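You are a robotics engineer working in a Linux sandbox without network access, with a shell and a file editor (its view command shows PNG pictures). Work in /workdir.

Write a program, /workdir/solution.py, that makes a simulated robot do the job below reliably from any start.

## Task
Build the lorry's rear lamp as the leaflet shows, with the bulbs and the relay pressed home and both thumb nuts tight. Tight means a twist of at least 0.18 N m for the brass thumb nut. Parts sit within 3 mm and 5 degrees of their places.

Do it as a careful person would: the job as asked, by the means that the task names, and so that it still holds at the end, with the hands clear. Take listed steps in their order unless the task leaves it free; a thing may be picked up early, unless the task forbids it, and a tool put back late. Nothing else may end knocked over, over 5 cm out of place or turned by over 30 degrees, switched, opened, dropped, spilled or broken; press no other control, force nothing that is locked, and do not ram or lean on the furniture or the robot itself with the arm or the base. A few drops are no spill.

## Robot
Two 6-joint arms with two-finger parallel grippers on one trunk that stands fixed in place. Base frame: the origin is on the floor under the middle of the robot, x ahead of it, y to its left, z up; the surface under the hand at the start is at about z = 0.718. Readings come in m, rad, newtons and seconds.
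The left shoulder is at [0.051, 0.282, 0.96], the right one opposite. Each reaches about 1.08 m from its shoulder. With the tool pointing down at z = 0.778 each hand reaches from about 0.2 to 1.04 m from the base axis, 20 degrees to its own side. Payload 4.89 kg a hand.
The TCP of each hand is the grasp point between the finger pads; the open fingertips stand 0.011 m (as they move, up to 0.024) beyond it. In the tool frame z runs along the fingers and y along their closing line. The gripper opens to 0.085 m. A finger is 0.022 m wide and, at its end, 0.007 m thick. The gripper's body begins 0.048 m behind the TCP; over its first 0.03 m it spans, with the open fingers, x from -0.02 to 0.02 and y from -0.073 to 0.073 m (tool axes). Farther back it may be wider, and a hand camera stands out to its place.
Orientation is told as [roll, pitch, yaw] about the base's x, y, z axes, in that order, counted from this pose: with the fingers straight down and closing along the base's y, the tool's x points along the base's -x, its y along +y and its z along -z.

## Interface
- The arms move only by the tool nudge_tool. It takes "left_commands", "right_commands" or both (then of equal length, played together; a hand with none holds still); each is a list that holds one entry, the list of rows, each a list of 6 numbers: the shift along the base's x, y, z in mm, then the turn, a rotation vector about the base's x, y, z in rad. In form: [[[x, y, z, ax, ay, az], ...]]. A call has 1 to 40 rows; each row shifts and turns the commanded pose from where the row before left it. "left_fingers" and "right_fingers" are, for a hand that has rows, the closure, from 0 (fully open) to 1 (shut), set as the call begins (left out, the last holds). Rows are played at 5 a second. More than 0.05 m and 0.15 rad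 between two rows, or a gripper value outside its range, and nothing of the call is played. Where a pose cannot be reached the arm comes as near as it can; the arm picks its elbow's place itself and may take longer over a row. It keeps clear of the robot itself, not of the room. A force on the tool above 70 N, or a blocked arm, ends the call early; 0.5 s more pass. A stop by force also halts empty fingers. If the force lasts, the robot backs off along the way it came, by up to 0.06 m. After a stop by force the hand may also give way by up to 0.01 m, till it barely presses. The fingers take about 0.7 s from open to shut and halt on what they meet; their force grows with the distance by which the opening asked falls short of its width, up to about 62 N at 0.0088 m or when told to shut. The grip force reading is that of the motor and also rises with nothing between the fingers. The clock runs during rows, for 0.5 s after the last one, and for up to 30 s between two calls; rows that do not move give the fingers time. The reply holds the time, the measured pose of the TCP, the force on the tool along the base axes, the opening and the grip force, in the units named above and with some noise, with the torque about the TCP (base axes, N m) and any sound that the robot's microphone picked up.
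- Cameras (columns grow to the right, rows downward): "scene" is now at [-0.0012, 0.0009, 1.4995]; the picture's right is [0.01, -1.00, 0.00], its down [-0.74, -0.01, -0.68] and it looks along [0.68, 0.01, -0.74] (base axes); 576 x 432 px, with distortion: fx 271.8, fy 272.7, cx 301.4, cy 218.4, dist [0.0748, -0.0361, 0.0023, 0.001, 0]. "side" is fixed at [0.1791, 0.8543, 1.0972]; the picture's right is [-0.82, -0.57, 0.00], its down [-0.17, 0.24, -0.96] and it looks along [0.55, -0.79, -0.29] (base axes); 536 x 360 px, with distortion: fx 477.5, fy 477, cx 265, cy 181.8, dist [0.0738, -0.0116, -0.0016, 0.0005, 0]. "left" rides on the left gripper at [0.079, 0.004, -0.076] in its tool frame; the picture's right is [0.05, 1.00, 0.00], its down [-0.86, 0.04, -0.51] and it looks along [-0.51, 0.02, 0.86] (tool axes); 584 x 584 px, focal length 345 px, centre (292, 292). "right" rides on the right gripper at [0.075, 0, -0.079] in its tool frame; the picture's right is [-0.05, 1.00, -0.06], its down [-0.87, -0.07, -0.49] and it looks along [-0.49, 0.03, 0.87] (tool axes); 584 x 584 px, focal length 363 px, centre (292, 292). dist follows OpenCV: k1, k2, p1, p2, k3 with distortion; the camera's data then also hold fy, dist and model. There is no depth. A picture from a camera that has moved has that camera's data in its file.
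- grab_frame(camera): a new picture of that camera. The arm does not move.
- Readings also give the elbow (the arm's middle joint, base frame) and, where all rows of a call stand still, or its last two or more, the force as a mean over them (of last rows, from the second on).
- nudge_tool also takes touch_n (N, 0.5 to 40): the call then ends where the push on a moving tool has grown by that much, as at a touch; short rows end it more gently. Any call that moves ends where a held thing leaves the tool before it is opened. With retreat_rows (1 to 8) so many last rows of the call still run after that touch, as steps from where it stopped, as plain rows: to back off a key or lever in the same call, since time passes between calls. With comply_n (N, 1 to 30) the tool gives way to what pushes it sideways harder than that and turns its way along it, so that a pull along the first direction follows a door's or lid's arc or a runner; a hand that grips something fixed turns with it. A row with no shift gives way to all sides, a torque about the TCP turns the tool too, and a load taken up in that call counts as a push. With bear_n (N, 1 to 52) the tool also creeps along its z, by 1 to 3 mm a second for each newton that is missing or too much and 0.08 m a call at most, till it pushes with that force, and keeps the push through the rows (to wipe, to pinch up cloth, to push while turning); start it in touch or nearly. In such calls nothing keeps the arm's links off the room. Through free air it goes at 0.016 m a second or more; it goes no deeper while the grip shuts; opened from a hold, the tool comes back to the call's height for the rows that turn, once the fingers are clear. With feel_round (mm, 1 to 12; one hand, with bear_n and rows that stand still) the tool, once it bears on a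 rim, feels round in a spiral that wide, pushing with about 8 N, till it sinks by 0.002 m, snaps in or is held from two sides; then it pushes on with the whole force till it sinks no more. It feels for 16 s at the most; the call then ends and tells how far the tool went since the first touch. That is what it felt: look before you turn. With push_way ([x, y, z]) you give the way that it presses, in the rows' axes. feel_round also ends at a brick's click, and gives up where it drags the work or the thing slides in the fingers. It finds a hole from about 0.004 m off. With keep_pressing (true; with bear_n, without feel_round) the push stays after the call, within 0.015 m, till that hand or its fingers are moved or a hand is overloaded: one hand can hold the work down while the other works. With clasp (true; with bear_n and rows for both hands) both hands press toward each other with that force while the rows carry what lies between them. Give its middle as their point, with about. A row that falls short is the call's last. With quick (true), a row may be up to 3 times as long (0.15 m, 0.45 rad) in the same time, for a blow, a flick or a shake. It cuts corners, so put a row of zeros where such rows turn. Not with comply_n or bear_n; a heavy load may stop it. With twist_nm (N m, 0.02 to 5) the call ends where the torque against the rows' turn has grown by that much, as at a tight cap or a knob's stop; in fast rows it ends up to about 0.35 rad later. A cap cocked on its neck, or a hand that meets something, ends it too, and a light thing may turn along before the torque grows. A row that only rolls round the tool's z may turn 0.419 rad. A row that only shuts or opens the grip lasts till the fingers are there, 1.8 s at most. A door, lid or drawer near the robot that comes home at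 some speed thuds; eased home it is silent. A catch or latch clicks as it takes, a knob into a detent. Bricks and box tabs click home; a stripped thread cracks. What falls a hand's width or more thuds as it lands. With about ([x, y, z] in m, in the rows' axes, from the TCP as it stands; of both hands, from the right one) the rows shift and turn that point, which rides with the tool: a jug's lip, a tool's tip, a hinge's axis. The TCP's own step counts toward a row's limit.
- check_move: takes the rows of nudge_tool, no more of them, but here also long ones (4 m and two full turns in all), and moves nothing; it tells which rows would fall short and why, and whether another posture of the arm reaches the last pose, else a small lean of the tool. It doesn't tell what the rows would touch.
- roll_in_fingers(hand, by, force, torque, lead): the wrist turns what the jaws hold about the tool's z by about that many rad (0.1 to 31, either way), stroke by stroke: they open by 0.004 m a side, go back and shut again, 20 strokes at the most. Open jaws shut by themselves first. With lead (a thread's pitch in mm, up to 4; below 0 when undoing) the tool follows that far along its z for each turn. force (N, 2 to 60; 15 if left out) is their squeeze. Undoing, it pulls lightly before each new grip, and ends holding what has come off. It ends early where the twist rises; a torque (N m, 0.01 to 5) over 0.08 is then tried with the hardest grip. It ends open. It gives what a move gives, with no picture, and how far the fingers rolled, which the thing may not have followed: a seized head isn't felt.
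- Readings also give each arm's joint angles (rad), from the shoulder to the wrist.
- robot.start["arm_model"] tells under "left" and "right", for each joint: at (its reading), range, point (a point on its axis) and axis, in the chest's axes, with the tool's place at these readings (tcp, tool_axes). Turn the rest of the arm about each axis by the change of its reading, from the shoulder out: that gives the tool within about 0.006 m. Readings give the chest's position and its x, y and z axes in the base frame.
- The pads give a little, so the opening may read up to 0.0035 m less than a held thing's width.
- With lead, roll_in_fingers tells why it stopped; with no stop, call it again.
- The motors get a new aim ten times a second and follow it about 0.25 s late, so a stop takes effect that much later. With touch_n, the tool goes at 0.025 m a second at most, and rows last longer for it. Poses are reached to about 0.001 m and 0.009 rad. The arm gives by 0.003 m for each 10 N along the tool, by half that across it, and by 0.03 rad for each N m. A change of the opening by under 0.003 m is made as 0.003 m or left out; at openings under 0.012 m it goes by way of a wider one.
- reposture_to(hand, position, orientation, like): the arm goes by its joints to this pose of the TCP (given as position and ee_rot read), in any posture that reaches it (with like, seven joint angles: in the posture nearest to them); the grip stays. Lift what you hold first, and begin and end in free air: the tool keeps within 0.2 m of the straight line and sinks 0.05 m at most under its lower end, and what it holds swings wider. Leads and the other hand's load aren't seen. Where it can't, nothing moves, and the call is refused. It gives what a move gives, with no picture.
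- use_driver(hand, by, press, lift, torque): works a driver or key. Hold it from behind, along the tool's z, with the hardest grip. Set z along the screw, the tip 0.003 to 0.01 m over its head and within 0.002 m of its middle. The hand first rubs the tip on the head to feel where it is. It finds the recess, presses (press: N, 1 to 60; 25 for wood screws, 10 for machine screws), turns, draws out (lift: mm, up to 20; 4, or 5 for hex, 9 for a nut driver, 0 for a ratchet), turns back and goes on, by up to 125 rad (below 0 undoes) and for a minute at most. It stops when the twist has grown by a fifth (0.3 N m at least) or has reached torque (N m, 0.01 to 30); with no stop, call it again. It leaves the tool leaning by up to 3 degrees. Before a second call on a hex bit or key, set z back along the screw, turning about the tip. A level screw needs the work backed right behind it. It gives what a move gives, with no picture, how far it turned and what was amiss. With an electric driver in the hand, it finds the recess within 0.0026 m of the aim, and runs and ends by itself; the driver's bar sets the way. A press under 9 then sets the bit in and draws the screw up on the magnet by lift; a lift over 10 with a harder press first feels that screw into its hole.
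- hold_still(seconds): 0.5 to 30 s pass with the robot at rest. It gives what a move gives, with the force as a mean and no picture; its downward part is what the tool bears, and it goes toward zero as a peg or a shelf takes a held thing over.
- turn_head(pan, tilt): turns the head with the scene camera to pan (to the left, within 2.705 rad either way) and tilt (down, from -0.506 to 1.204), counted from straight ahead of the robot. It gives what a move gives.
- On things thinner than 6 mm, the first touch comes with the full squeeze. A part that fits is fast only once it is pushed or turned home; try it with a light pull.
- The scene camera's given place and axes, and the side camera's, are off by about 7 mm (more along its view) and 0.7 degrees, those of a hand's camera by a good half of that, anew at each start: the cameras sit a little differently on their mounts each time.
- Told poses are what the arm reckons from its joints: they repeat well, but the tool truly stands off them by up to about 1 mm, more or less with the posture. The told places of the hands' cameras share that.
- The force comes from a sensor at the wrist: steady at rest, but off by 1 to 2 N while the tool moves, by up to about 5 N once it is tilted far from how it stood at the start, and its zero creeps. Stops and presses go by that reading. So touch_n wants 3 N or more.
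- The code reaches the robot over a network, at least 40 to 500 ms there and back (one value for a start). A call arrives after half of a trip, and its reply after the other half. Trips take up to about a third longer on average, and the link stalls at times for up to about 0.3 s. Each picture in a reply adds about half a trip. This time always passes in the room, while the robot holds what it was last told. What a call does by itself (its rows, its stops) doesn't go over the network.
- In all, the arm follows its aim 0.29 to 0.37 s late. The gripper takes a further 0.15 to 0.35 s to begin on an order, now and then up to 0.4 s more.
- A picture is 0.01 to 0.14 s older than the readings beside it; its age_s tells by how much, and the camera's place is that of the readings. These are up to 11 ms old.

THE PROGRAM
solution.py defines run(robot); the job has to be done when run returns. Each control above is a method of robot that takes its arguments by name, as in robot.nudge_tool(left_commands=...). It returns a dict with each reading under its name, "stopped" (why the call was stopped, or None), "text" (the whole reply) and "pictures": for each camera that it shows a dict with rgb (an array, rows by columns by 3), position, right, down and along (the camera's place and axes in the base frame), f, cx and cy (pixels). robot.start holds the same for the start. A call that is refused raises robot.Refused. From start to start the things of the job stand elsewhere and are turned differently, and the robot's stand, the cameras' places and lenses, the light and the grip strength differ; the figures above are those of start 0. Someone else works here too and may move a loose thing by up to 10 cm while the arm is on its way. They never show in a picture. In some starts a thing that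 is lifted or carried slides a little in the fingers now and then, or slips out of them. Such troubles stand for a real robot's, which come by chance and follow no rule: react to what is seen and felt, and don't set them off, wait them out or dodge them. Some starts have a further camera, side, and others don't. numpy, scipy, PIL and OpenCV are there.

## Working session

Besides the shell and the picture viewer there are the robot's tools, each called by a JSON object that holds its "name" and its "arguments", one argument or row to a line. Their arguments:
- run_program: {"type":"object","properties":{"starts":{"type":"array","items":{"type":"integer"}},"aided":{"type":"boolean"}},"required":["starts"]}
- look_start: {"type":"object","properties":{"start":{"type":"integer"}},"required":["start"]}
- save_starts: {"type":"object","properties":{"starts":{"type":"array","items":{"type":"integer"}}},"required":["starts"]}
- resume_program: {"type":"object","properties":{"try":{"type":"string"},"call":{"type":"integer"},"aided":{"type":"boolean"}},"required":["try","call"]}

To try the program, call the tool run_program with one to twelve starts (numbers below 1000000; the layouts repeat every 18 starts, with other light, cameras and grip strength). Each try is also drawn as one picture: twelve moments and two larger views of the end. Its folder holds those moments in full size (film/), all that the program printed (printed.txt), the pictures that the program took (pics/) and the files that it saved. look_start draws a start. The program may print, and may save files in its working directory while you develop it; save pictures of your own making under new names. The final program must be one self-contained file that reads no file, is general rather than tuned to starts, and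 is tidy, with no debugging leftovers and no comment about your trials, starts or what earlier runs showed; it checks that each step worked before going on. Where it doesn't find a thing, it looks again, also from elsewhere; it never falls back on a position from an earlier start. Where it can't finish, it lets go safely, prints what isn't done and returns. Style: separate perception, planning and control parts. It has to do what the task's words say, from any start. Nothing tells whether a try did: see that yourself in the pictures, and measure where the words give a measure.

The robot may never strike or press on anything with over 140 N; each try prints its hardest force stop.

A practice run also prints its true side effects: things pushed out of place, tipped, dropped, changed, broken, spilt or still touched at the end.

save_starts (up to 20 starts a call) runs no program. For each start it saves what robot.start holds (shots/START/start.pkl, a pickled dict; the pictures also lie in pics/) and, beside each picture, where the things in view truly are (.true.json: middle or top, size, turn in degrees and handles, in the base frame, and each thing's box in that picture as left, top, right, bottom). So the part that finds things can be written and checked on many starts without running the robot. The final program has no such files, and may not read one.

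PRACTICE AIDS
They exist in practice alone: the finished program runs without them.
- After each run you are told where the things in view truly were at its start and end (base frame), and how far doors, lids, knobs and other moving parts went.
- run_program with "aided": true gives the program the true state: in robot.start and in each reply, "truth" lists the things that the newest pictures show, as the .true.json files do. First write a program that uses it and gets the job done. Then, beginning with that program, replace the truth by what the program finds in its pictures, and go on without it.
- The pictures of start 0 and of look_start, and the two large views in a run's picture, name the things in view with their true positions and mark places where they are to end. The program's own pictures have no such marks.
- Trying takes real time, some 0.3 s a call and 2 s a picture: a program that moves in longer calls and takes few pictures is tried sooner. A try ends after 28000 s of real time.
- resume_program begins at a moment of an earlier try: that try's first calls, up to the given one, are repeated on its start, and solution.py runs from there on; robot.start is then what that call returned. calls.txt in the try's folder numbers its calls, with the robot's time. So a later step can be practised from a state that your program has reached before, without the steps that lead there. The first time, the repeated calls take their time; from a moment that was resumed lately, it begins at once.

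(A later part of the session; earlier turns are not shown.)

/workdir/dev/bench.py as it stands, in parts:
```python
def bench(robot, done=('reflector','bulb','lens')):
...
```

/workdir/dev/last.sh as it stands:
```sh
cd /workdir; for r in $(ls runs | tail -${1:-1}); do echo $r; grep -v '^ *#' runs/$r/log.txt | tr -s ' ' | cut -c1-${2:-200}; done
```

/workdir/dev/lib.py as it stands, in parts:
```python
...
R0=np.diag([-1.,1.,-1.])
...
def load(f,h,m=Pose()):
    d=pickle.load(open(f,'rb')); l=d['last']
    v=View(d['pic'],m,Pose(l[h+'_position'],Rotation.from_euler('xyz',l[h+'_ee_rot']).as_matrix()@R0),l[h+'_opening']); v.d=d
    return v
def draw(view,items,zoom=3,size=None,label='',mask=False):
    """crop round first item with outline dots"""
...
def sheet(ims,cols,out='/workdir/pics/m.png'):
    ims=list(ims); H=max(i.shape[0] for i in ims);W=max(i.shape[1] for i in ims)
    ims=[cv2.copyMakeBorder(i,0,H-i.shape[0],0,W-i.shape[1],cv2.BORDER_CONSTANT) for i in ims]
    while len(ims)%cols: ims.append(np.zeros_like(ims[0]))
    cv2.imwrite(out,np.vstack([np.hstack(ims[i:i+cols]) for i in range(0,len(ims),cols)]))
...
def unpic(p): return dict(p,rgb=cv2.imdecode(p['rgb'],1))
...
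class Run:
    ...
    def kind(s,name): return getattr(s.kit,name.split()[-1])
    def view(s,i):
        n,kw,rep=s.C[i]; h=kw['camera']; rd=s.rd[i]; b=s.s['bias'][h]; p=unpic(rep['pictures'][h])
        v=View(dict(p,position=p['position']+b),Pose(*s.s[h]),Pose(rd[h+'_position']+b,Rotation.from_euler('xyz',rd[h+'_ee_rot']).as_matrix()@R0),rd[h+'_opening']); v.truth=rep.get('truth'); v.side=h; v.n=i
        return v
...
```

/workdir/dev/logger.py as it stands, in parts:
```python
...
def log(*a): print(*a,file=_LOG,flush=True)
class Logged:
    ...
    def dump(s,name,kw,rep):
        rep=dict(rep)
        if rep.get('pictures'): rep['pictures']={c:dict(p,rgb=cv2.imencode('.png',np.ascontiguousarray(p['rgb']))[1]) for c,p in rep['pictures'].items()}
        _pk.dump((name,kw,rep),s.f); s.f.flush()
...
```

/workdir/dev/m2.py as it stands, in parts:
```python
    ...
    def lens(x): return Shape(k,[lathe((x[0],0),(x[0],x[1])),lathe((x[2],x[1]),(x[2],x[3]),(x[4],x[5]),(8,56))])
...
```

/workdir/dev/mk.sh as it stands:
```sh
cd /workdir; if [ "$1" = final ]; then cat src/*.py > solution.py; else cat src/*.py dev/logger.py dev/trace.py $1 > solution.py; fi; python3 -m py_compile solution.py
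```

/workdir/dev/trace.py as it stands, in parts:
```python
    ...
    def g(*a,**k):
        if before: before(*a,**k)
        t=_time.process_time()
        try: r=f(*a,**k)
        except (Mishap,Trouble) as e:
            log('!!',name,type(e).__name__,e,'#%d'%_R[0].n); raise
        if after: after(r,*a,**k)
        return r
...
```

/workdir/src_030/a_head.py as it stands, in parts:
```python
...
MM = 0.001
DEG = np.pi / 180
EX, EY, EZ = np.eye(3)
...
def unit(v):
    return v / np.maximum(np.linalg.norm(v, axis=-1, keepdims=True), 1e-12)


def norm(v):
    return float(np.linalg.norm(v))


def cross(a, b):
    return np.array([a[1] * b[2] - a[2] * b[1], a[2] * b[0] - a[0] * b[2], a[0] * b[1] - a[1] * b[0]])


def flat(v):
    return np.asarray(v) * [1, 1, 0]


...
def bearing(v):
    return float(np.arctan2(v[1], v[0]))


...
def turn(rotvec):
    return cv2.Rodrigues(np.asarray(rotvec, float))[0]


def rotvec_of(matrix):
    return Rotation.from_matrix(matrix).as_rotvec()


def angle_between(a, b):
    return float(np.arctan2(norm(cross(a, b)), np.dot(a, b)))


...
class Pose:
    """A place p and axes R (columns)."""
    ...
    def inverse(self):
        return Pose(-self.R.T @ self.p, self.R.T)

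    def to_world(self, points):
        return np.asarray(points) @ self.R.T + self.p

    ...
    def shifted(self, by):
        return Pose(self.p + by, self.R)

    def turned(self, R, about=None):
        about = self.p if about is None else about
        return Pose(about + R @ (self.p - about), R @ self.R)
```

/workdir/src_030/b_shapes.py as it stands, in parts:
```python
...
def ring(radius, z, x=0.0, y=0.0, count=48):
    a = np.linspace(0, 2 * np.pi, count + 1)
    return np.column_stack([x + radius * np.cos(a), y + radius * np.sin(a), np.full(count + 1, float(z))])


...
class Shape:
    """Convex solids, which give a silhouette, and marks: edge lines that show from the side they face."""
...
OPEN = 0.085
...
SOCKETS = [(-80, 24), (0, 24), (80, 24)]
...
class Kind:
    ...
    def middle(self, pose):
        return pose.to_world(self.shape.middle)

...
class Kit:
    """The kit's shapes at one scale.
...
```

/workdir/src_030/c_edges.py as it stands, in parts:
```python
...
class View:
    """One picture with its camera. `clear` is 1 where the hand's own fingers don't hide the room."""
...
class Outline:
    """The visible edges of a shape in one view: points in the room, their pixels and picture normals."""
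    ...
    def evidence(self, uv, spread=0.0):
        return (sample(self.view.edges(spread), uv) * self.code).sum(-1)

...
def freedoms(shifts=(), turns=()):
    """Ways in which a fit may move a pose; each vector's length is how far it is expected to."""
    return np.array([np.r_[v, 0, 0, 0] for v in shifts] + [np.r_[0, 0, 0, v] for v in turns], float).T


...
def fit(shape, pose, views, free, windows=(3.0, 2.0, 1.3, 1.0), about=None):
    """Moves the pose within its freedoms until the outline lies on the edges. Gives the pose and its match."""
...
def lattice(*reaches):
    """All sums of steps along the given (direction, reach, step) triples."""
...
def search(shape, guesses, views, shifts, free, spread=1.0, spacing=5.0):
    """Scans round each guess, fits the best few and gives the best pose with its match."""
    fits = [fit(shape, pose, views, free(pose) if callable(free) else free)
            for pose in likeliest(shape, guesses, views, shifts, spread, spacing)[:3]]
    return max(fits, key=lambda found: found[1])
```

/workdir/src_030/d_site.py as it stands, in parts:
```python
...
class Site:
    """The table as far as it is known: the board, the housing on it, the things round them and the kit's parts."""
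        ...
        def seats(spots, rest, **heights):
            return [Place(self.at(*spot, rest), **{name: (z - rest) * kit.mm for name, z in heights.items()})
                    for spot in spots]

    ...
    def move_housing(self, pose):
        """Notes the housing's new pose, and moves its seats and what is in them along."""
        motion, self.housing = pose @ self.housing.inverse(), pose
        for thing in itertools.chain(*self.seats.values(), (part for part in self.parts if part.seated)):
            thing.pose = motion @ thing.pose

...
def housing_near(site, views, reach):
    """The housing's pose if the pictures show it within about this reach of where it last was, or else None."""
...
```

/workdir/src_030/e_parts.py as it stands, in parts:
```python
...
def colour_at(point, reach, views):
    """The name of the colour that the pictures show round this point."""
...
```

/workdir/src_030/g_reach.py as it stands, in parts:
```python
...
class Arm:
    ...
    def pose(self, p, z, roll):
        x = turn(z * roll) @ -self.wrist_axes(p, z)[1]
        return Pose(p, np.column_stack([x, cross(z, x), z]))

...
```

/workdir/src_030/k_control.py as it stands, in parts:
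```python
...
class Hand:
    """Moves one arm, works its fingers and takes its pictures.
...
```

View /tmp/m.png

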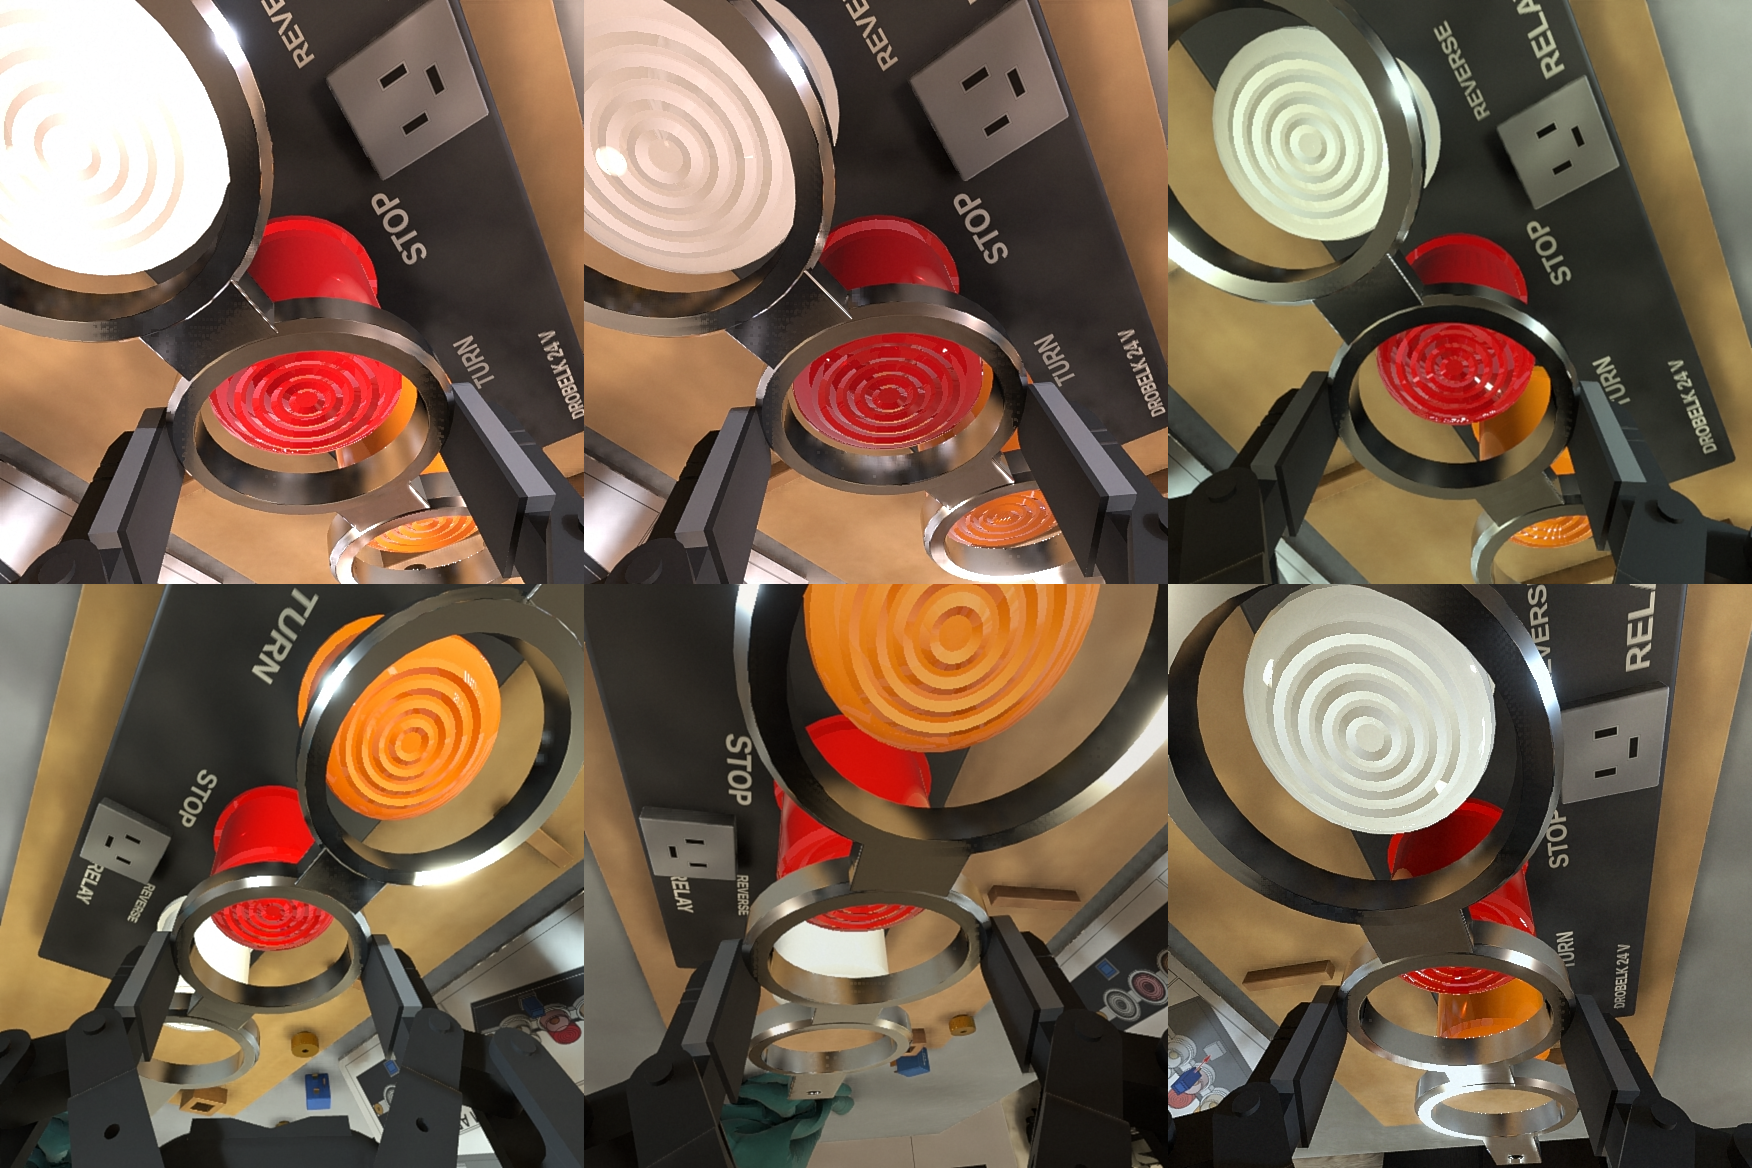

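```bash
cd /workdir && cat > dev/bz2.py <<'E'
# collects the bezel in-hand pictures of all logged runs -> /tmp/inhand.pkl
exec(open('/workdir/dev/lib.py').read())
out=[]
for run in sorted(os.listdir('/workdir/runs')):
    if not os.path.exists(f'runs/{run}/keep.pkl') or run<'013': continue
    txt=open(f'runs/{run}/log.txt').read()
    if run>'033': ids=[int(l.split()[1][1:]) for l in txt.split('\n') if l.startswith('T #') and 'above' in l]
    elif 'STEP bezel' in txt: ids=[int(l.split()[1][1:]) for l in txt.split('STEP bezel')[1].split('====')[0].split('\n') if l.startswith('INHAND')][:1]
    else: continue
    if not ids: continue
    try: R=Run(run)
    except Exception as e: print(run,e); continue
    i=ids[0]; v=R.view(i); h=v.side
    _,n,k=[k for k in R.K if k[0]=='seen' and k[2]['kind']=='bezel' and k[1]<i][-1]; P=Pose(*k['pose'])
    j=[j for j in range(n,i) if h+'_fingers' in R.C[j][1]][-1]; rd=R.rd[j]
    tool=Pose(rd[h+'_position']+R.s['bias'][h],Rotation.from_euler('xyz',rd[h+'_ee_rot']).as_matrix()@R0); held=tool.inverse()@P
    spin=bearing(held.R.T@EY)/DEG-90; spin=(spin+90)%180-90
    hs=[k for k in R.K if k[0]=='housing' and k[1]<i and k[2]['pose']]; H=Pose(*hs[-1][2]['pose']) if hs else R.site.frame
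    t=[t for t in v.truth if 'bezel' in t['name']][0]
    low=[l for l in txt.split('STEP bezel')[-1].split('\n') if l.startswith('LOWER')][:1]
    print(run,'spin%6.1f lean%3.0f g%2.0f w %.1f -> %.1f'%(spin,angle_between(tool.z,-EZ)/DEG,rd[h+'_gripper_force'],rd[h+'_opening']/R.kit.mm,R.rd[i][h+'_opening']/R.kit.mm),'yawerr %.1f'%((t['yaw']-bearing((v.tool@held).x)/DEG+90)%180-90),'tilt',t['tilt'],low and low[0].split()[-1])
    n_,kw,rep=R.C[i]; out.append(dict(run=run,pic=dict(rep['pictures'][h],position=rep['pictures'][h]['position']+R.s['bias'][h]),mount=R.s[h],tool=(v.tool.p,v.tool.R),opening=v.opening,held=(held.p,held.R),scale=R.kit.scale,truth=v.truth,housing=(H.p,H.R)))
pickle.dump(out,open('/workdir/dev/inhand.pkl','wb'))
E
python3 dev/bz2.py | sort -t n -k2.1,2.6 -g | cut -c1-90
```

```text
016_start103 spin -30.4 lean 11 g23 w 71.2 -> 71.2 yawerr -0.2 tilt 0 ]
013_start56 spin -30.2 lean 20 g22 w 71.4 -> 71.4 yawerr -0.6 tilt 0 -0.3]
013_start59 spin -30.2 lean 20 g18 w 71.3 -> 71.3 yawerr 0.4 tilt 1 19.4]
028_start61 spin -30.2 lean  0 g54 w 71.4 -> 71.1 yawerr 2.9 tilt 1 45.3]
029_start61 spin -30.2 lean  1 g55 w 71.3 -> 71.3 yawerr 0.2 tilt 1 37.9]
028_start62 spin -30.1 lean  0 g45 w 71.7 -> 70.8 yawerr 3.7 tilt 0 40.6]
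028_start87 spin -30.1 lean 10 g56 w 71.5 -> 71.5 yawerr 0.3 tilt 0 39.5]
034_start213 spin -30.1 lean 10 g50 w 71.6 -> 71.6 yawerr -0.3 tilt 1 []
013_start57 spin -30.0 lean  1 g35 w 71.4 -> 71.4 yawerr 0.1 tilt 0 -1.3]
013_start61 spin -30.0 lean  0 g27 w 71.3 -> 71.3 yawerr -0.2 tilt 1 10.5]
015_start67 spin -30.0 lean 10 g20 w 71.3 -> 71.3 yawerr -0.2 tilt 0 0.4]
015_start79 spin -30.0 lean  1 g32 w 71.4 -> 71.4 yawerr -0.1 tilt 0 -0.6]
017_start103 spin -30.0 lean 10 g23 w 71.2 -> 71.2 yawerr -0.2 tilt 0 0.9]
017_start93 spin -30.0 lean  0 g37 w 71.4 -> 71.4 yawerr -0.1 tilt 1 1.2]
028_start56 spin -30.0 lean 19 g50 w 71.2 -> 71.2 yawerr -0.3 tilt 0 36.7]
013_start62 spin -29.9 lean  0 g20 w 71.7 -> 71.7 yawerr -0.2 tilt 0 7.3]
016_start93 spin -29.9 lean  0 g37 w 71.4 -> 71.4 yawerr -0.1 tilt 1 0.8]
028_start59 spin -29.9 lean 20 g47 w 71.3 -> 71.3 yawerr -0.3 tilt 0 5.3]
029_start205 spin -29.9 lean  0 g53 w 71.2 -> 71.2 yawerr -0.0 tilt 0 ]
035_start213 spin -29.9 lean 10 g50 w 71.6 -> 70.8 yawerr 3.7 tilt 0 []
015_start80 spin -29.7 lean  0 g26 w 71.4 -> 71.4 yawerr -0.2 tilt 0 -1.2]
013_start65 spin -15.4 lean 20 g28 w 71.7 -> 71.7 yawerr -0.5 tilt 1 -0.1]
028_start200 spin -15.3 lean 20 g63 w 71.3 -> 71.3 yawerr -0.2 tilt 1 12.5]
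029_start70 spin -15.2 lean 20 g56 w 71.7 -> 71.7 yawerr 0.4 tilt 0 1.1]
017_start101 spin -15.0 lean 20 g32 w 71.6 -> 71.6 yawerr 0.0 tilt 0 -1.9]
028_start70 spin -15.0 lean 20 g56 w 71.4 -> 71.4 yawerr 0.4 tilt 0 0.8]
015_start70 spin -14.9 lean 20 g33 w 71.5 -> 71.5 yawerr 0.5 tilt 1 ]
017_start106 spin -14.9 lean 20 g28 w 71.5 -> 71.2 yawerr 0.6 tilt 1 0.9]
020_start200 spin -14.9 lean 20 g31 w 71.3 -> 71.3 yawerr -0.2 tilt 1 27.9]
029_start200 spin -14.8 lean 21 g62 w 71.3 -> 71.3 yawerr -0.4 tilt 1 14.7]
013_start60 spin   0.2 lean  0 g33 w 72.0 -> 72.0 yawerr -0.1 tilt 0 0.5]
028_start104 spin  14.6 lean 20 g52 w 71.2 -> 71.2 yawerr 0.2 tilt 0 1.3]
016_start104 spin  14.8 lean 20 g26 w 71.5 -> 70.8 yawerr 4.1 tilt 1 ]
017_start104 spin  15.3 lean 20 g30 w 71.5 -> 70.8 yawerr 3.8 tilt 0 3.1]
015_start68 spin  29.8 lean 20 g28 w 71.6 -> 71.6 yawerr -0.0 tilt 0 -1.1]
015_start76 spin  29.8 lean 10 g33 w 71.4 -> 71.4 yawerr -0.1 tilt 0 5.7]
017_start107 spin  29.8 lean  0 g31 w 71.4 -> 71.4 yawerr -0.2 tilt 0 ]
020_start205 spin  29.8 lean  0 g27 w 71.3 -> 71.3 yawerr 0.3 tilt 0 -1.6]
013_start58 spin  29.9 lean 10 g28 w 71.5 -> 71.5 yawerr -0.1 tilt 0 4.9]
013_start64 spin  29.9 lean 10 g24 w 71.5 -> 71.5 yawerr 0.3 tilt 1 0.9]
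016_start96 spin  29.9 lean  0 g29 w 71.2 -> 71.2 yawerr 0.1 tilt 0 7.7]
013_start55 spin  30.0 lean  0 g23 w 71.6 -> 71.6 yawerr -0.5 tilt 0 -0.6]
015_start72 spin  30.0 lean 10 g32 w 71.4 -> 71.4 yawerr 0.3 tilt 0 -1.3]
028_start96 spin  30.0 lean  0 g59 w 71.2 -> 71.2 yawerr -0.1 tilt 0 6.6]
013_start63 spin  30.1 lean  1 g19 w 71.4 -> 71.4 yawerr -0.5 tilt 1 ]
015_start66 spin  30.1 lean 10 g30 w 71.6 -> 71.6 yawerr -0.0 tilt 0 -1.1]
015_start78 spin  30.1 lean  0 g24 w 71.3 -> 71.3 yawerr -0.1 tilt 1 4.4]
015_start81 spin  30.1 lean  0 g35 w 71.4 -> 71.4 yawerr 0.4 tilt 1 0.8]
017_start100 spin  30.2 lean 10 g18 w 71.5 -> 71.5 yawerr 0.2 tilt 0 -1.3]
017_start99 spin  30.2 lean  0 g29 w 71.5 -> 71.5 yawerr 0.5 tilt 0 0.9]
028_start205 spin  30.2 lean  0 g53 w 71.2 -> 71.2 yawerr -0.0 tilt 0 6.2]
015_start71 spin  44.7 lean 10 g27 w 72.2 -> 72.2 yawerr 0.2 tilt 0 -1.6]
015_start87 spin  44.8 lean 10 g34 w 72.0 -> 72.0 yawerr -0.2 tilt 0 10.9]
```

```bash
cd /workdir
cat > dev/bz3.py <<'E'
exec(open('/workdir/dev/lib.py').read())
import time
def in_hand(kind, pose, view):
    free = freedoms(0.003 * np.eye(3), 0.05 * np.eye(3))
    guesses = [pose.turned(turn(skew), kind.middle(pose)) for skew in lattice((pose.z, 6.1 * DEG, 2 * DEG), (view.tool.y, 9.1 * DEG, 3 * DEG))]
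    shifts = lattice((view.tool.x, 0.0046, 0.0015), (view.tool.z, 0.0046, 0.0015))
    return search(kind.shape, guesses, [view], shifts, free, 2.5, 10)
ims=[]; rng=np.random.default_rng(0)
for d in pickle.load(open('/workdir/dev/inhand.pkl','rb'))[int(sys.argv[1])::int(sys.argv[2])]:
    kit=Kit(d['scale']); v=View(unpic(d['pic']),Pose(*d['mount']),Pose(*d['tool']),d['opening']); g=v.tool@Pose(*d['held'])
    t0=time.time(); P,s=in_hand(kit.bezel,g,v); dt=time.time()-t0
    g2=g.turned(turn(g.z*rng.uniform(-2,2)*DEG+v.tool.y*rng.uniform(-7,7)*DEG),kit.bezel.middle(g)).shifted(v.tool.R@(rng.uniform(-3,3,3)*(1,0.1,1))*MM); Q,s2=in_hand(kit.bezel,g2,v)
    t=[t for t in d['truth'] if 'bezel' in t['name']][0]
    def dl(a,b): return '%s %s'%(((kit.bezel.middle(a)-kit.bezel.middle(b))@b.R*1000).round(1),(rotvec_of(b.R.T@a.R)/DEG).round(1))
    z=P.to_world(kit.bezel.points)[:,2]
    print(' '.join(('%s s%.2f vs plan %s | again %s | truth %s yaw %.1f zspan %.1f'%(d['run'],s,dl(P,g),dl(Q,P),((kit.bezel.middle(P)-t['centre'])*1000).round(1),(bearing(P.x)/DEG-t['yaw']+90)%180-90,1000*(np.ptp(z)-np.ptp(t['foot_top_z'])))).split()))
    ims.append(draw(v,[(kit.bezel.shape,P)],size=580,label=d['run']))
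print(dt); sheet(ims[-6:],3,'/tmp/m.png')
E
python3 dev/bz3.py 0 2
```

```text
013_start55 s0.42 vs plan [-0.2 0.2 -0.4] [-0.4 0.5 0.1] | again [-0. -0.8 -0.4] [ 2.7 -1.1 -1.2] | truth [ 0. -0.5 0.2] yaw 0.6 zspan 0.5
013_start57 s0.42 vs plan [-0.6 1.1 0.1] [-0.1 -0.1 0.2] | again [-0.1 -0.8 0.5] [-0.1 -0.4 -0.5] | truth [-1. -0.8 0. ] yaw 0.1 zspan -0.8
013_start59 s0.36 vs plan [-0.2 1.1 0.1] [ 0.5 -0.3 0.1] | again [ 0.7 -0.4 -0.3] [ 0.1 -0.1 0.1] | truth [-0.1 -0.2 -0.2] yaw -0.3 zspan -0.7
013_start61 s0.39 vs plan [-0.1 0.5 -0.4] [-0.1 -0.8 0.1] | again [ 0. -0.1 -0.2] [ 0.2 -0.3 0. ] | truth [ 0.4 -1. 0. ] yaw 0.3 zspan 1.3
013_start63 s0.39 vs plan [-0. 0.3 -0.4] [-0.2 0.3 -0.3] | again [-0.1 -0.8 -0.9] [-0.1 -0.6 0.6] | truth [-0.8 1.2 1. ] yaw 0.2 zspan -0.7
013_start65 s0.15 vs plan [ 3.8 -0.9 -2.2] [-2.1 -2.7 -1.7] | again [-3.4 1.3 2.4] [3. 1.5 1.5] | truth [ 2.4 2.2 -1.6] yaw -1.2 zspan 11.7
015_start67 s0.39 vs plan [-0.1 -0. 0.1] [ 0.2 -0.4 0.1] | again [ 1.2 -0. -1.5] [-1.4 -2.1 0.5] | truth [ 0.8 -0.3 -0.5] yaw 0.3 zspan -0.0
015_start70 s0.15 vs plan [ 2. -0. -0.9] [-1. -5.5 4.2] | again [ 0.9 -0.4 -1.5] [ 0.3 0.5 -4.7] | truth [1.1 3.2 0.1] yaw 3.8 zspan 28.8
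015_start72 s0.38 vs plan [0.3 0.4 0.1] [ 0.1 0.1 -0.3] | again [-0.3 -0.2 -0.3] [-0.2 0.1 -0.1] | truth [ 0.2 -0.1 0.5] yaw -0.5 zspan -0.1
015_start78 s0.44 vs plan [-0.2 0.5 0.8] [ 0.8 -0.5 0. ] | again [-0. -0. -0.] [ 0. 0.1 -0. ] | truth [-0.2 -0.4 0. ] yaw 0.1 zspan 0.5
015_start80 s0.40 vs plan [-0.3 -0.5 -0.7] [ 0.6 0.3 -0.4] | again [-0.1 0.7 -0.8] [-2. -2.2 1.1] | truth [ 0.1 -1.2 -0.4] yaw -0.2 zspan 0.9
015_start87 s0.49 vs plan [-0. 0.3 0.6] [ 0.7 -0.3 0.2] | again [ 0. -0. 0.] [ 0. -0. 0.] | truth [-0.2 0.2 0.7] yaw 0.4 zspan 0.4
016_start104 s0.11 vs plan [ 0.3 -0.1 -4.4] [-1.6 8.6 -1.7] | again [-2.1 0.1 1.6] [-0.4 4.2 6.8] | truth [0.3 1.4 3.5] yaw -5.9 zspan 43.0
016_start96 s0.43 vs plan [-0.4 -0.5 -0.4] [ 0.4 -0. -0.1] | again [0.3 0.2 0.1] [-0.7 -0.1 -0.1] | truth [ 0.8 -0.3 0. ] yaw -0.1 zspan 0.6
017_start101 s0.14 vs plan [ 1.7 -0.6 -2.1] [ 0.4 -2.3 3.6] | again [-0.6 0.3 2.2] [-2.5 0.3 -3.7] | truth [ 0.6 1.7 -2.3] yaw 3.6 zspan 11.8
017_start104 s0.39 vs plan [ 0. 0.2 -3.5] [-0.1 -0.1 3.9] | again [ 0.2 -0.1 1.2] [-0.2 1.2 -0.1] | truth [-0. 0.3 0.2] yaw 0.0 zspan 0.7
017_start107 s0.43 vs plan [ 0.4 -0.1 -0.3] [-0.1 0.3 -0.4] | again [ 0. -0. 0.] [ 0.1 0.1 -0.1] | truth [ 0.1 1.1 -1. ] yaw -0.1 zspan -1.0
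017_start99 s0.37 vs plan [ 0.1 0.2 -0.5] [-0.4 0.4 0.1] | again [-0.2 -0.3 0.2] [ 1.1 -0.3 0.3] | truth [-0.9 1. 0.4] yaw -0.4 zspan 0.2
020_start205 s0.42 vs plan [-0.4 0. -0.3] [ 0.7 -0.3 0.3] | again [0.6 0.1 0. ] [-0.5 0.5 -0.5] | truth [ 0.5 -0.4 -0.3] yaw -0.0 zspan 1.7
028_start200 s0.37 vs plan [-0.2 -0.1 -0.5] [ 0.3 -0.1 -0.1] | again [-1.8 1.4 -2.8] [ -3.1 -10.4 4.4] | truth [ 0.4 0. -0.3] yaw 0.1 zspan -1.1
028_start56 s0.12 vs plan [ 1.9 -0.6 -2.4] [-3.3 -4.9 6.4] | again [-0.5 1. 0.4] [ 1.9 1.2 -0.1] | truth [ 0.2 1.3 -2.7] yaw 6.9 zspan 25.1
028_start61 s0.42 vs plan [ 0. 0.2 -1.1] [0.8 0.1 2.7] | again [ 0. -0. -0.] [ 0. 0. -0.] | truth [ 0.6 -0.5 0.3] yaw -0.3 zspan -1.5
028_start70 s0.15 vs plan [ 1.6 -0.4 -0.5] [-1.5 -5.3 4. ] | again [ 0.6 -0.5 -0.5] [-0.1 -0.6 0.2] | truth [ 0.5 2.3 -0. ] yaw 3.7 zspan 27.3
028_start96 s0.47 vs plan [ 0.1 -0.1 -0.5] [ 0.3 -0.1 0.1] | again [ 0. -0. 0.] [ 0. 0. -0.] | truth [-0.4 0.1 0.9] yaw 0.2 zspan 1.8
029_start205 s0.44 vs plan [ 0. 0.2 -0.7] [-0.2 0.2 -0. ] | again [ 0.2 -0.3 0. ] [ 0.7 0.3 -0.3] | truth [ 0.6 -0.7 -0.9] yaw -0.0 zspan 1.0
029_start70 s0.16 vs plan [ 2.9 -1.1 -1.4] [-1.1 -7. 5.4] | again [ 1. -0.1 -1.4] [ 0.9 3.8 -6.1] | truth [ 1.1 3.4 -0.2] yaw 5.2 zspan 38.5
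035_start213 s0.32 vs plan [ 0.2 -0.5 -5.9] [-2.3 -2.9 3.7] | again [-0.4 0.3 0.6] [-0.1 0.5 0.1] | truth [ 0.2 -0.1 0.9] yaw 0.1 zspan 16.8
0.15864133834838867
```

View /tmp/m.png

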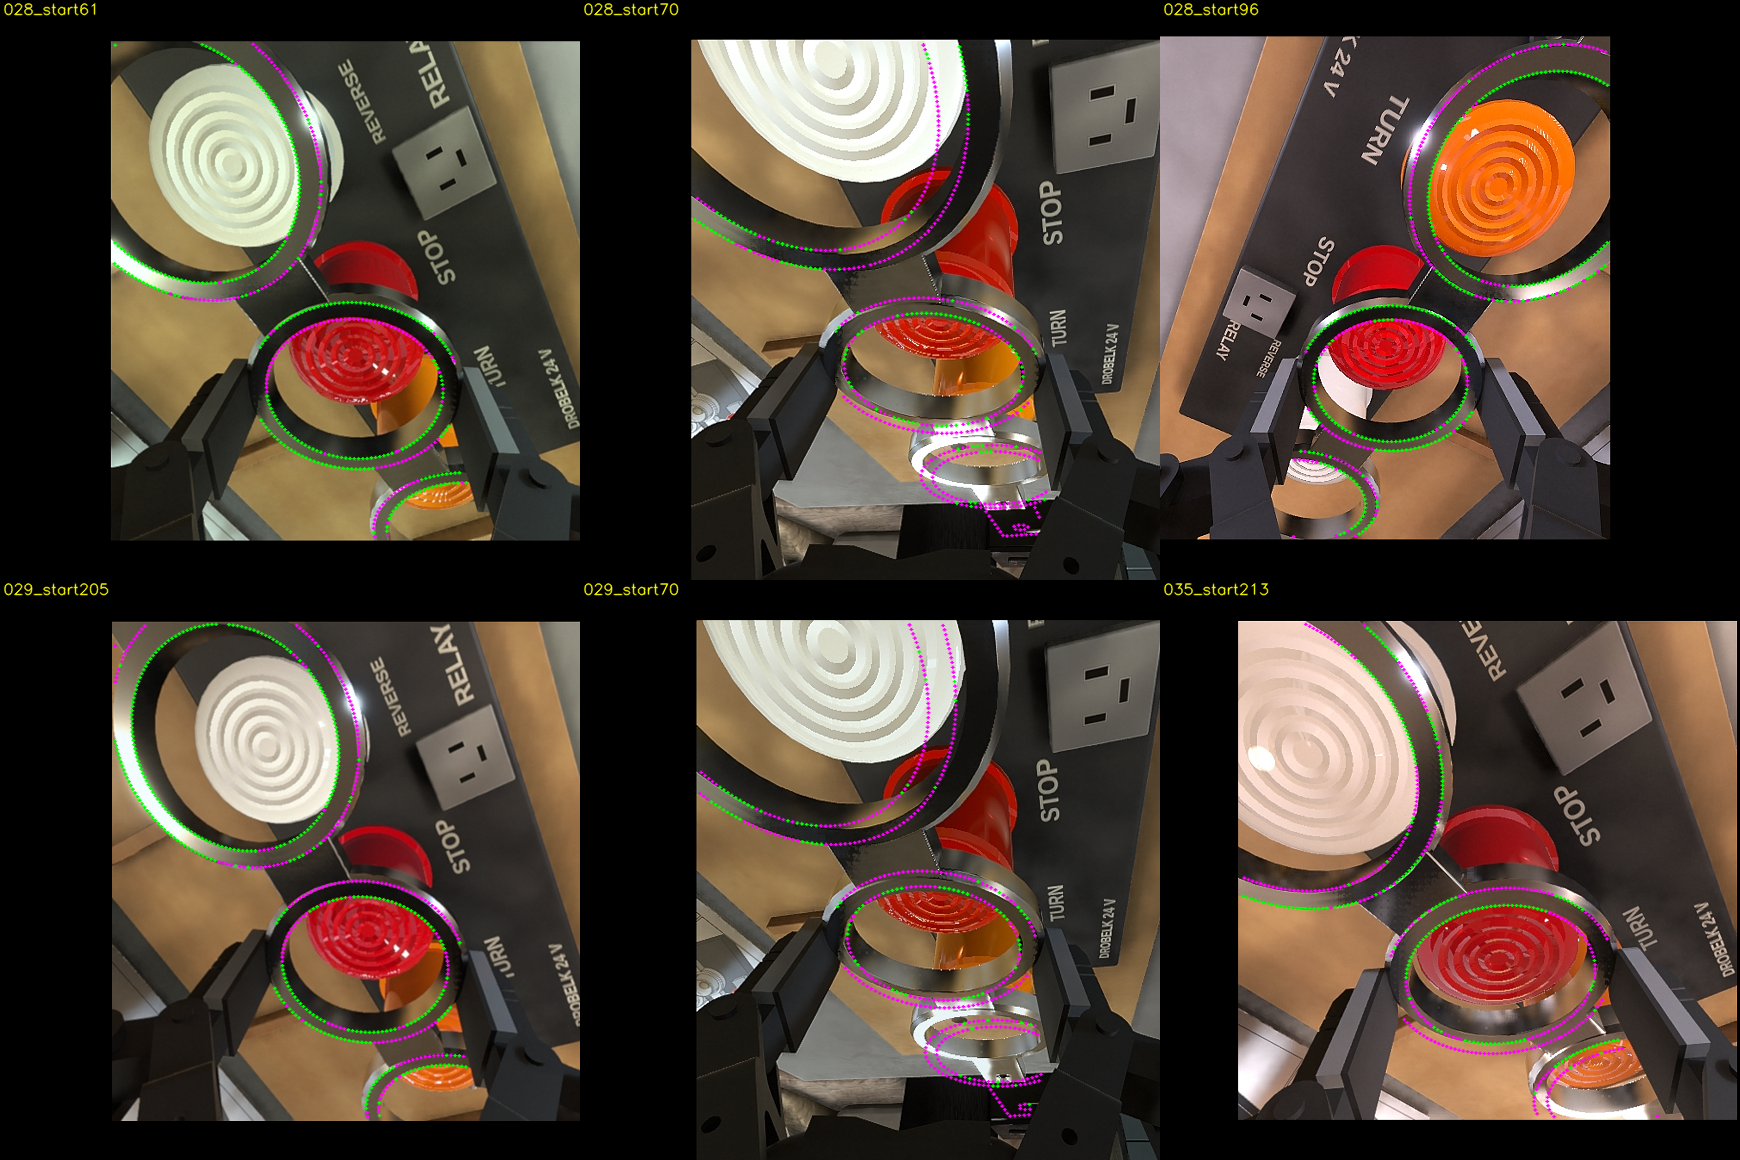

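```bash
cd /workdir && cat > dev/bz4.py <<'E'
exec(open('/workdir/dev/lib.py').read())
D=pickle.load(open('/workdir/dev/inhand.pkl','rb'))
def arcs(radius,z,x,way):
    pts=ring(radius,z,x); return [(pts[i:i+5],way*unit(flat(pts[i+2]-(x,0,0)))) for i in range(0,48,4) if way<0 or abs(pts[i+2][1])>13]
def group(name,v):
    return [m for x,_ in SOCKETS for m in {'it':lambda:[(ring(v,10,x),EZ)],'ot':lambda:[(ring(v,10,x),EZ)],'ib':lambda:arcs(28.8,v,x,-1),'ob':lambda:arcs(36,v,x,1),'oc':lambda:arcs(36,v,x,1),
        'web':lambda:[(np.array([(x+35,s*v,10),(x+45,s*v,10)]),EZ) for s in (1,-1)]}[name]()]
R={'it':np.arange(27.4,30.3,.2),'ot':np.arange(33,36.7,.2),'ib':np.arange(-1.6,1.7,.2),'ob':np.arange(-1.6,1.7,.2),'oc':np.arange(6.6,10.3,.2),'web':np.arange(11,15,.25)}
acc={k:[] for k in R}
for d in D:
    kit=Kit(d['scale']); v=View(unpic(d['pic']),Pose(*d['mount']),Pose(*d['tool']),d['opening']); g=v.tool@Pose(*d['held'])
    S=Shape(kit.mm,[],group('it',28.8)+group('ot',34.2)+group('ib',0)+group('ob',0),(0,0,5))
    P,s=fit(S,g,[v],freedoms(0.001*np.eye(3),0.01*np.eye(3)),(4,3,2,1.3,1))
    if s>0.25:
        for k,vals in R.items(): acc[k].append([np.mean(l.evidence(l.uv)) for l in (Outline(Shape(kit.mm,[],group(k,x)),P,v) for x in vals)])
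for k,vals in R.items(): print(k,len(acc[k]),' '.join('%.1f:%.2f'%p for p in zip(vals,np.nanmean(acc[k],0))))
E
python3 dev/bz4.py
```

```text
it 49 27.4:0.15 27.6:0.17 27.8:0.19 28.0:0.19 28.2:0.19 28.4:0.24 28.6:0.39 28.8:0.56 29.0:0.49 29.2:0.37 29.4:0.27 29.6:0.22 29.8:0.18 30.0:0.16 30.2:0.16
ot 49 33.0:0.15 33.2:0.15 33.4:0.21 33.6:0.35 33.8:0.46 34.0:0.43 34.2:0.35 34.4:0.23 34.6:0.18 34.8:0.18 35.0:0.18 35.2:0.15 35.4:0.13 35.6:0.13 35.8:0.15 36.0:0.14 36.2:0.12 36.4:0.10 36.6:0.09
ib 49 -1.6:0.21 -1.4:0.19 -1.2:0.15 -1.0:0.11 -0.8:0.10 -0.6:0.17 -0.4:0.31 -0.2:0.50 -0.0:0.63 0.2:0.62 0.4:0.49 0.6:0.33 0.8:0.22 1.0:0.17 1.2:0.17 1.4:0.20 1.6:0.22
ob 49 -1.6:0.16 -1.4:0.16 -1.2:0.17 -1.0:0.21 -0.8:0.28 -0.6:0.37 -0.4:0.47 -0.2:0.55 -0.0:0.58 0.2:0.55 0.4:0.47 0.6:0.38 0.8:0.30 1.0:0.24 1.2:0.22 1.4:0.22 1.6:0.23
oc 49 6.6:0.22 6.8:0.24 7.0:0.26 7.2:0.30 7.4:0.35 7.6:0.41 7.8:0.47 8.0:0.49 8.2:0.46 8.4:0.38 8.6:0.29 8.8:0.23 9.0:0.19 9.2:0.16 9.4:0.15 9.6:0.14 9.8:0.14 10.0:0.13 10.2:0.13
web 49 11.0:0.21 11.2:0.34 11.5:0.38 11.8:0.31 12.0:0.21 12.2:0.25 12.5:0.24 12.8:0.16 13.0:0.10 13.2:0.08 13.5:0.06 13.8:0.05 14.0:0.04 14.2:0.03 14.5:0.03 14.8:0.03
```

```bash
cd /workdir && cat > dev/bz3.py <<'E'
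exec(open('/workdir/dev/lib.py').read())
import time
def wall_edge(radius, z, x, way):
    points = ring(radius, z, x)
    return [(points[i:i + 5], way * unit(flat(points[i + 2]) - x * EX)) for i in range(0, 48, 4)]
def rings(kit):
    marks=[m for x,_ in SOCKETS for m in [(ring(28.85,10,x),EZ),(ring(33.9,10,x),EZ)]+wall_edge(28.85,0,x,-1)+wall_edge(36,0,x,1)+wall_edge(36,8,x,1)]
    return Shape(kit.mm,[],marks,(0,0,5))
def in_hand(shape, pose, view):
    tool=view.tool; about=pose.to_world(shape.middle)
    free = freedoms([0.002*tool.x,0.0003*tool.y,0.002*tool.z], [0.03*tool.y,0.03*pose.z,0.004*tool.x])
    guesses = [pose.turned(turn(skew), about) for skew in lattice((pose.z, 4.1 * DEG, 2 * DEG), (tool.y, 8.1 * DEG, 2 * DEG))]
    shifts = lattice((tool.x, 0.0051, 0.001), (tool.z, 0.0061, 0.001))
    return search(shape, guesses, [view], shifts, free, float(sys.argv[3]), 10)
ims=[]; rng=np.random.default_rng(0); E=[]; A=[]
for d in pickle.load(open('/workdir/dev/inhand.pkl','rb'))[int(sys.argv[1])::int(sys.argv[2])]:
    kit=Kit(d['scale']); v=View(unpic(d['pic']),Pose(*d['mount']),Pose(*d['tool']),d['opening']); g=v.tool@Pose(*d['held']); S=rings(kit)
    t0=time.time(); P,s=in_hand(S,g,v); dt=time.time()-t0
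    g2=P.turned(turn(g.z*rng.uniform(-4,4)*DEG+v.tool.y*rng.uniform(-7,7)*DEG),kit.bezel.middle(P)).shifted(v.tool.R@(rng.uniform(-4,4,3)*(1,0.1,1))*MM); Q,s2=in_hand(S,g2,v)
    t=[t for t in d['truth'] if 'bezel' in t['name']][0]
    def dl(a,b): return np.r_[(kit.bezel.middle(a)-kit.bezel.middle(b))@b.R*1000,rotvec_of(b.R.T@a.R)/DEG].round(2)
    z=P.to_world(kit.bezel.points)[:,2]; e=np.r_[(kit.bezel.middle(P)-t['centre'])*1000,(bearing(P.x)/DEG-t['yaw']+90)%180-90,1000*(np.ptp(z)-np.ptp(t['foot_top_z']))]; E.append(np.r_[e,s]); A.append(dl(Q,P))
    if min(s,s2)<0.35 or np.abs(dl(P,g)).max()>1 or np.abs(A[-1]).max()>0.5:
        print(' '.join(('%s s%.2f/%.2f vs plan %s | again %s | truth %s'%(d['run'],s,s2,dl(P,g).round(1),A[-1].round(1),e.round(1))).split()))
        ims.append(draw(v,[(S,P)],size=580,label=d['run']))
print(dt,'truth mean',np.mean(E,0),'sd',np.std(E,0),'min s',np.min(E,0)[-1],'again sd',np.std(A,0)); sheet(ims[-6:],3,'/tmp/m.png')
E
python3 dev/bz3.py 0 1 2.0
```

```text
013_start65 s0.44/0.44 vs plan [ 0.3 0.4 -1.1 0.5 0. -0.6] | again [-0. 0. 0. 0.1 -0. 0. ] | truth [ 0.7 -1.1 -0.5 -0.1 -1.3]
016_start104 s0.26/0.35 vs plan [ 0.2 0.4 -6.6 -0.2 0.4 3.4] | again [ 1.1 0.1 -0.2 0.2 -1.5 0.7] | truth [-0.2 1.3 1.3 -0.8 -1.5]
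017_start100 s0.46/0.46 vs plan [ 0.2 -0.9 -1. -0.4 0.3 -0.3] | again [-0. -0. -0. -0. 0. 0.] | truth [ 0.4 1.4 1. -0.5 -0. ]
017_start104 s0.45/0.45 vs plan [-0.2 0.1 -3.6 -0.3 -0. 3.8] | again [-0. -0. -0. -0. 0. 0.] | truth [ 0.1 0.1 0.1 -0. 0.4]
020_start200 s0.23/0.45 vs plan [-0. 0. 0.7 -0.2 -1.2 -0.3] | again [ 0.2 0.1 -0.9 0.6 1.4 -0.3] | truth [-0.7 -0.6 0.5 -0.1 5.6]
028_start61 s0.47/0.47 vs plan [-0.1 0.1 -1.2 0. -0.1 2.8] | again [ 0. 0. -0. 0. -0. 0.] | truth [ 0.6 -0.6 0.2 -0.1 -1.4]
028_start62 s0.45/0.44 vs plan [-0.3 0.4 -3.8 -0.4 0.3 3.5] | again [ 0. 0. -0. -0.2 0.1 -0. ] | truth [-1. -0.3 -0.8 -0.1 -0.4]
028_start87 s0.45/0.23 vs plan [ 0.4 0.6 0.1 -0.2 -0.3 -0.2] | again [ 0.4 -0. 0.6 -1.1 -1.9 0.3] | truth [ 0.4 0.7 -0.8 -0.4 0.2]
035_start213 s0.45/0.45 vs plan [-0.2 0.4 -6.8 -0.2 0.1 3.7] | again [ 0. -0. -0. -0. -0. 0.] | truth [-0.8 -0.4 0. 0. 0.2]
0.3730447292327881 truth mean [-0.    0.07  0.18 -0.09 -0.24  0.44] sd [0.48 0.64 0.63 0.27 1.05 0.05] min s 0.22548796236515045 again sd [0.16 0.03 0.16 0.19 0.38 0.12]
```

```bash
cd /workdir && cat > dev/bz5.py <<'E'
exec(open('/workdir/dev/lib.py').read())
import json
def plain_run(run):
    s=int(run.split('start')[1]); g={}; exec(open(f'/workdir/dev/st_{s}.py').read(),g); S=g['STATE']; st=pickle.load(open(f'/workdir/shots/{s}/start.pkl','rb'))
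    site=Site(Pose(*S['frame']),Kit(S['scale'])); H={h:Hand(None,h,st) for h in ('left','right')}
    def view(n):
        f=glob.glob(f'/workdir/runs/{run}/pics/{n:03d}_*.png')[0]; h=f.split('_')[-1][:-4]; d=json.load(open(f[:-3]+'json')); d['rgb']=cv2.imread(f)[:,:,::-1]
        m,b=S['hands'][h]; d['position']=np.array(d['position'])+b
        return View(d,Pose(*m),View(d).told@H[h].camera.inverse(),OPEN)
    return site,view
def show(tag,site,v,v2):
    P=housing_near(site,[v2],0.0)
    if P: site.move_housing(P)
    kit=site.kit; o=[]
    for seat in site.seats[kit.lens]:
        pose=seat.pose; ray=unit(kit.lens.middle(pose)-v.eye.p); ac=unit(cross(ray,v.eye.y))
        Q,s=fit(kit.lens.shape,pose,[v],freedoms([0.002*ac,0.002*cross(ray,ac)]))
        o.append('%.2f/%.1f/%s'%(s,norm(Q.p-pose.p)*1000,colour_at(kit.lens.middle(pose),0.007,[v])))
    print(tag,*o)
if __name__=='__main__':
    for run,ns in (('030_start213',(438,469,517,550,584,588,586,519,521,552,555)),('030_start216',(489,527,563,596,491,494,529,531))):
        site,view=plain_run(run)
        for n in ns: show(f'{run} {n}',site,view(n),view(n))
    for run in [r for r in sorted(os.listdir('runs')) if r[:3] in ('028','029')]:
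        R=Run(run); n=[k[1] for k in R.K if k[0]=='seen' and k[2]['kind']=='bezel'][-1]; show(run,R.site,R.view(n),R.view(n))
E
python3 dev/bz5.py
```

```text
030_start213 438 0.51/1.3/amber -0.00/1.0/red 0.61/0.2/white
030_start213 469 0.02/1.0/white 0.04/0.8/white 0.03/1.6/white
030_start213 517 0.06/1.3/white 0.17/0.6/white 0.06/0.1/white
030_start213 550 0.04/1.1/white 0.17/0.8/white 0.07/0.2/white
030_start213 584 0.01/0.3/white 0.14/0.8/white 0.03/0.8/white
030_start213 588 0.07/0.9/white 0.22/0.3/white 0.09/0.8/white
030_start213 586 0.03/0.4/white 0.05/0.3/white 0.04/0.3/white
030_start213 519 0.07/0.6/white 0.04/0.5/white -0.09/0.3/white
030_start213 521 0.13/1.0/white 0.26/0.3/white 0.11/0.2/white
030_start213 552 -0.02/0.2/white 0.05/0.4/white -0.01/0.3/white
030_start213 555 0.12/0.9/white 0.23/0.2/white 0.14/0.9/white
030_start216 489 0.45/1.7/amber 0.58/1.0/red 0.45/0.7/white
030_start216 527 0.47/1.7/amber 0.53/0.8/red 0.45/0.7/white
030_start216 563 0.48/1.6/amber 0.57/1.3/red 0.46/0.9/white
030_start216 596 0.49/1.1/amber 0.59/0.5/red 0.51/1.9/white
030_start216 491 0.33/1.7/amber 0.44/1.1/red 0.20/0.6/white
030_start216 494 0.34/0.6/amber 0.53/0.9/red 0.46/1.4/white
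030_start216 529 0.26/1.3/amber 0.42/1.4/red 0.46/1.0/white
030_start216 531 0.26/0.4/amber 0.53/0.9/red 0.44/1.0/white
028_start104 0.49/1.2/amber 0.56/0.6/red 0.45/0.2/white
028_start200 0.42/1.2/amber 0.51/1.1/red 0.46/1.0/white
028_start205 0.46/1.3/amber 0.50/0.7/red 0.44/0.2/white
028_start56 0.50/1.2/amber 0.53/0.9/red 0.47/0.7/white
028_start59 0.41/1.6/amber 0.51/0.7/red 0.45/0.7/white
028_start61 0.47/0.8/amber 0.49/0.4/red 0.51/1.3/white
028_start62 0.37/1.5/amber 0.55/0.8/red 0.48/1.3/white
028_start70 0.28/0.7/amber 0.48/1.4/red 0.46/0.8/white
028_start87 0.47/1.0/amber 0.56/1.2/red 0.50/1.1/white
028_start96 0.36/1.1/amber 0.48/1.0/red 0.38/0.2/white
029_start200 0.39/1.6/amber 0.53/1.1/red 0.47/0.7/white
029_start205 0.37/0.6/amber 0.49/0.4/red 0.38/0.7/white
029_start61 0.49/0.8/amber 0.52/0.3/red 0.47/0.5/white
029_start70 0.28/0.8/amber 0.50/1.6/red 0.43/0.7/white
```

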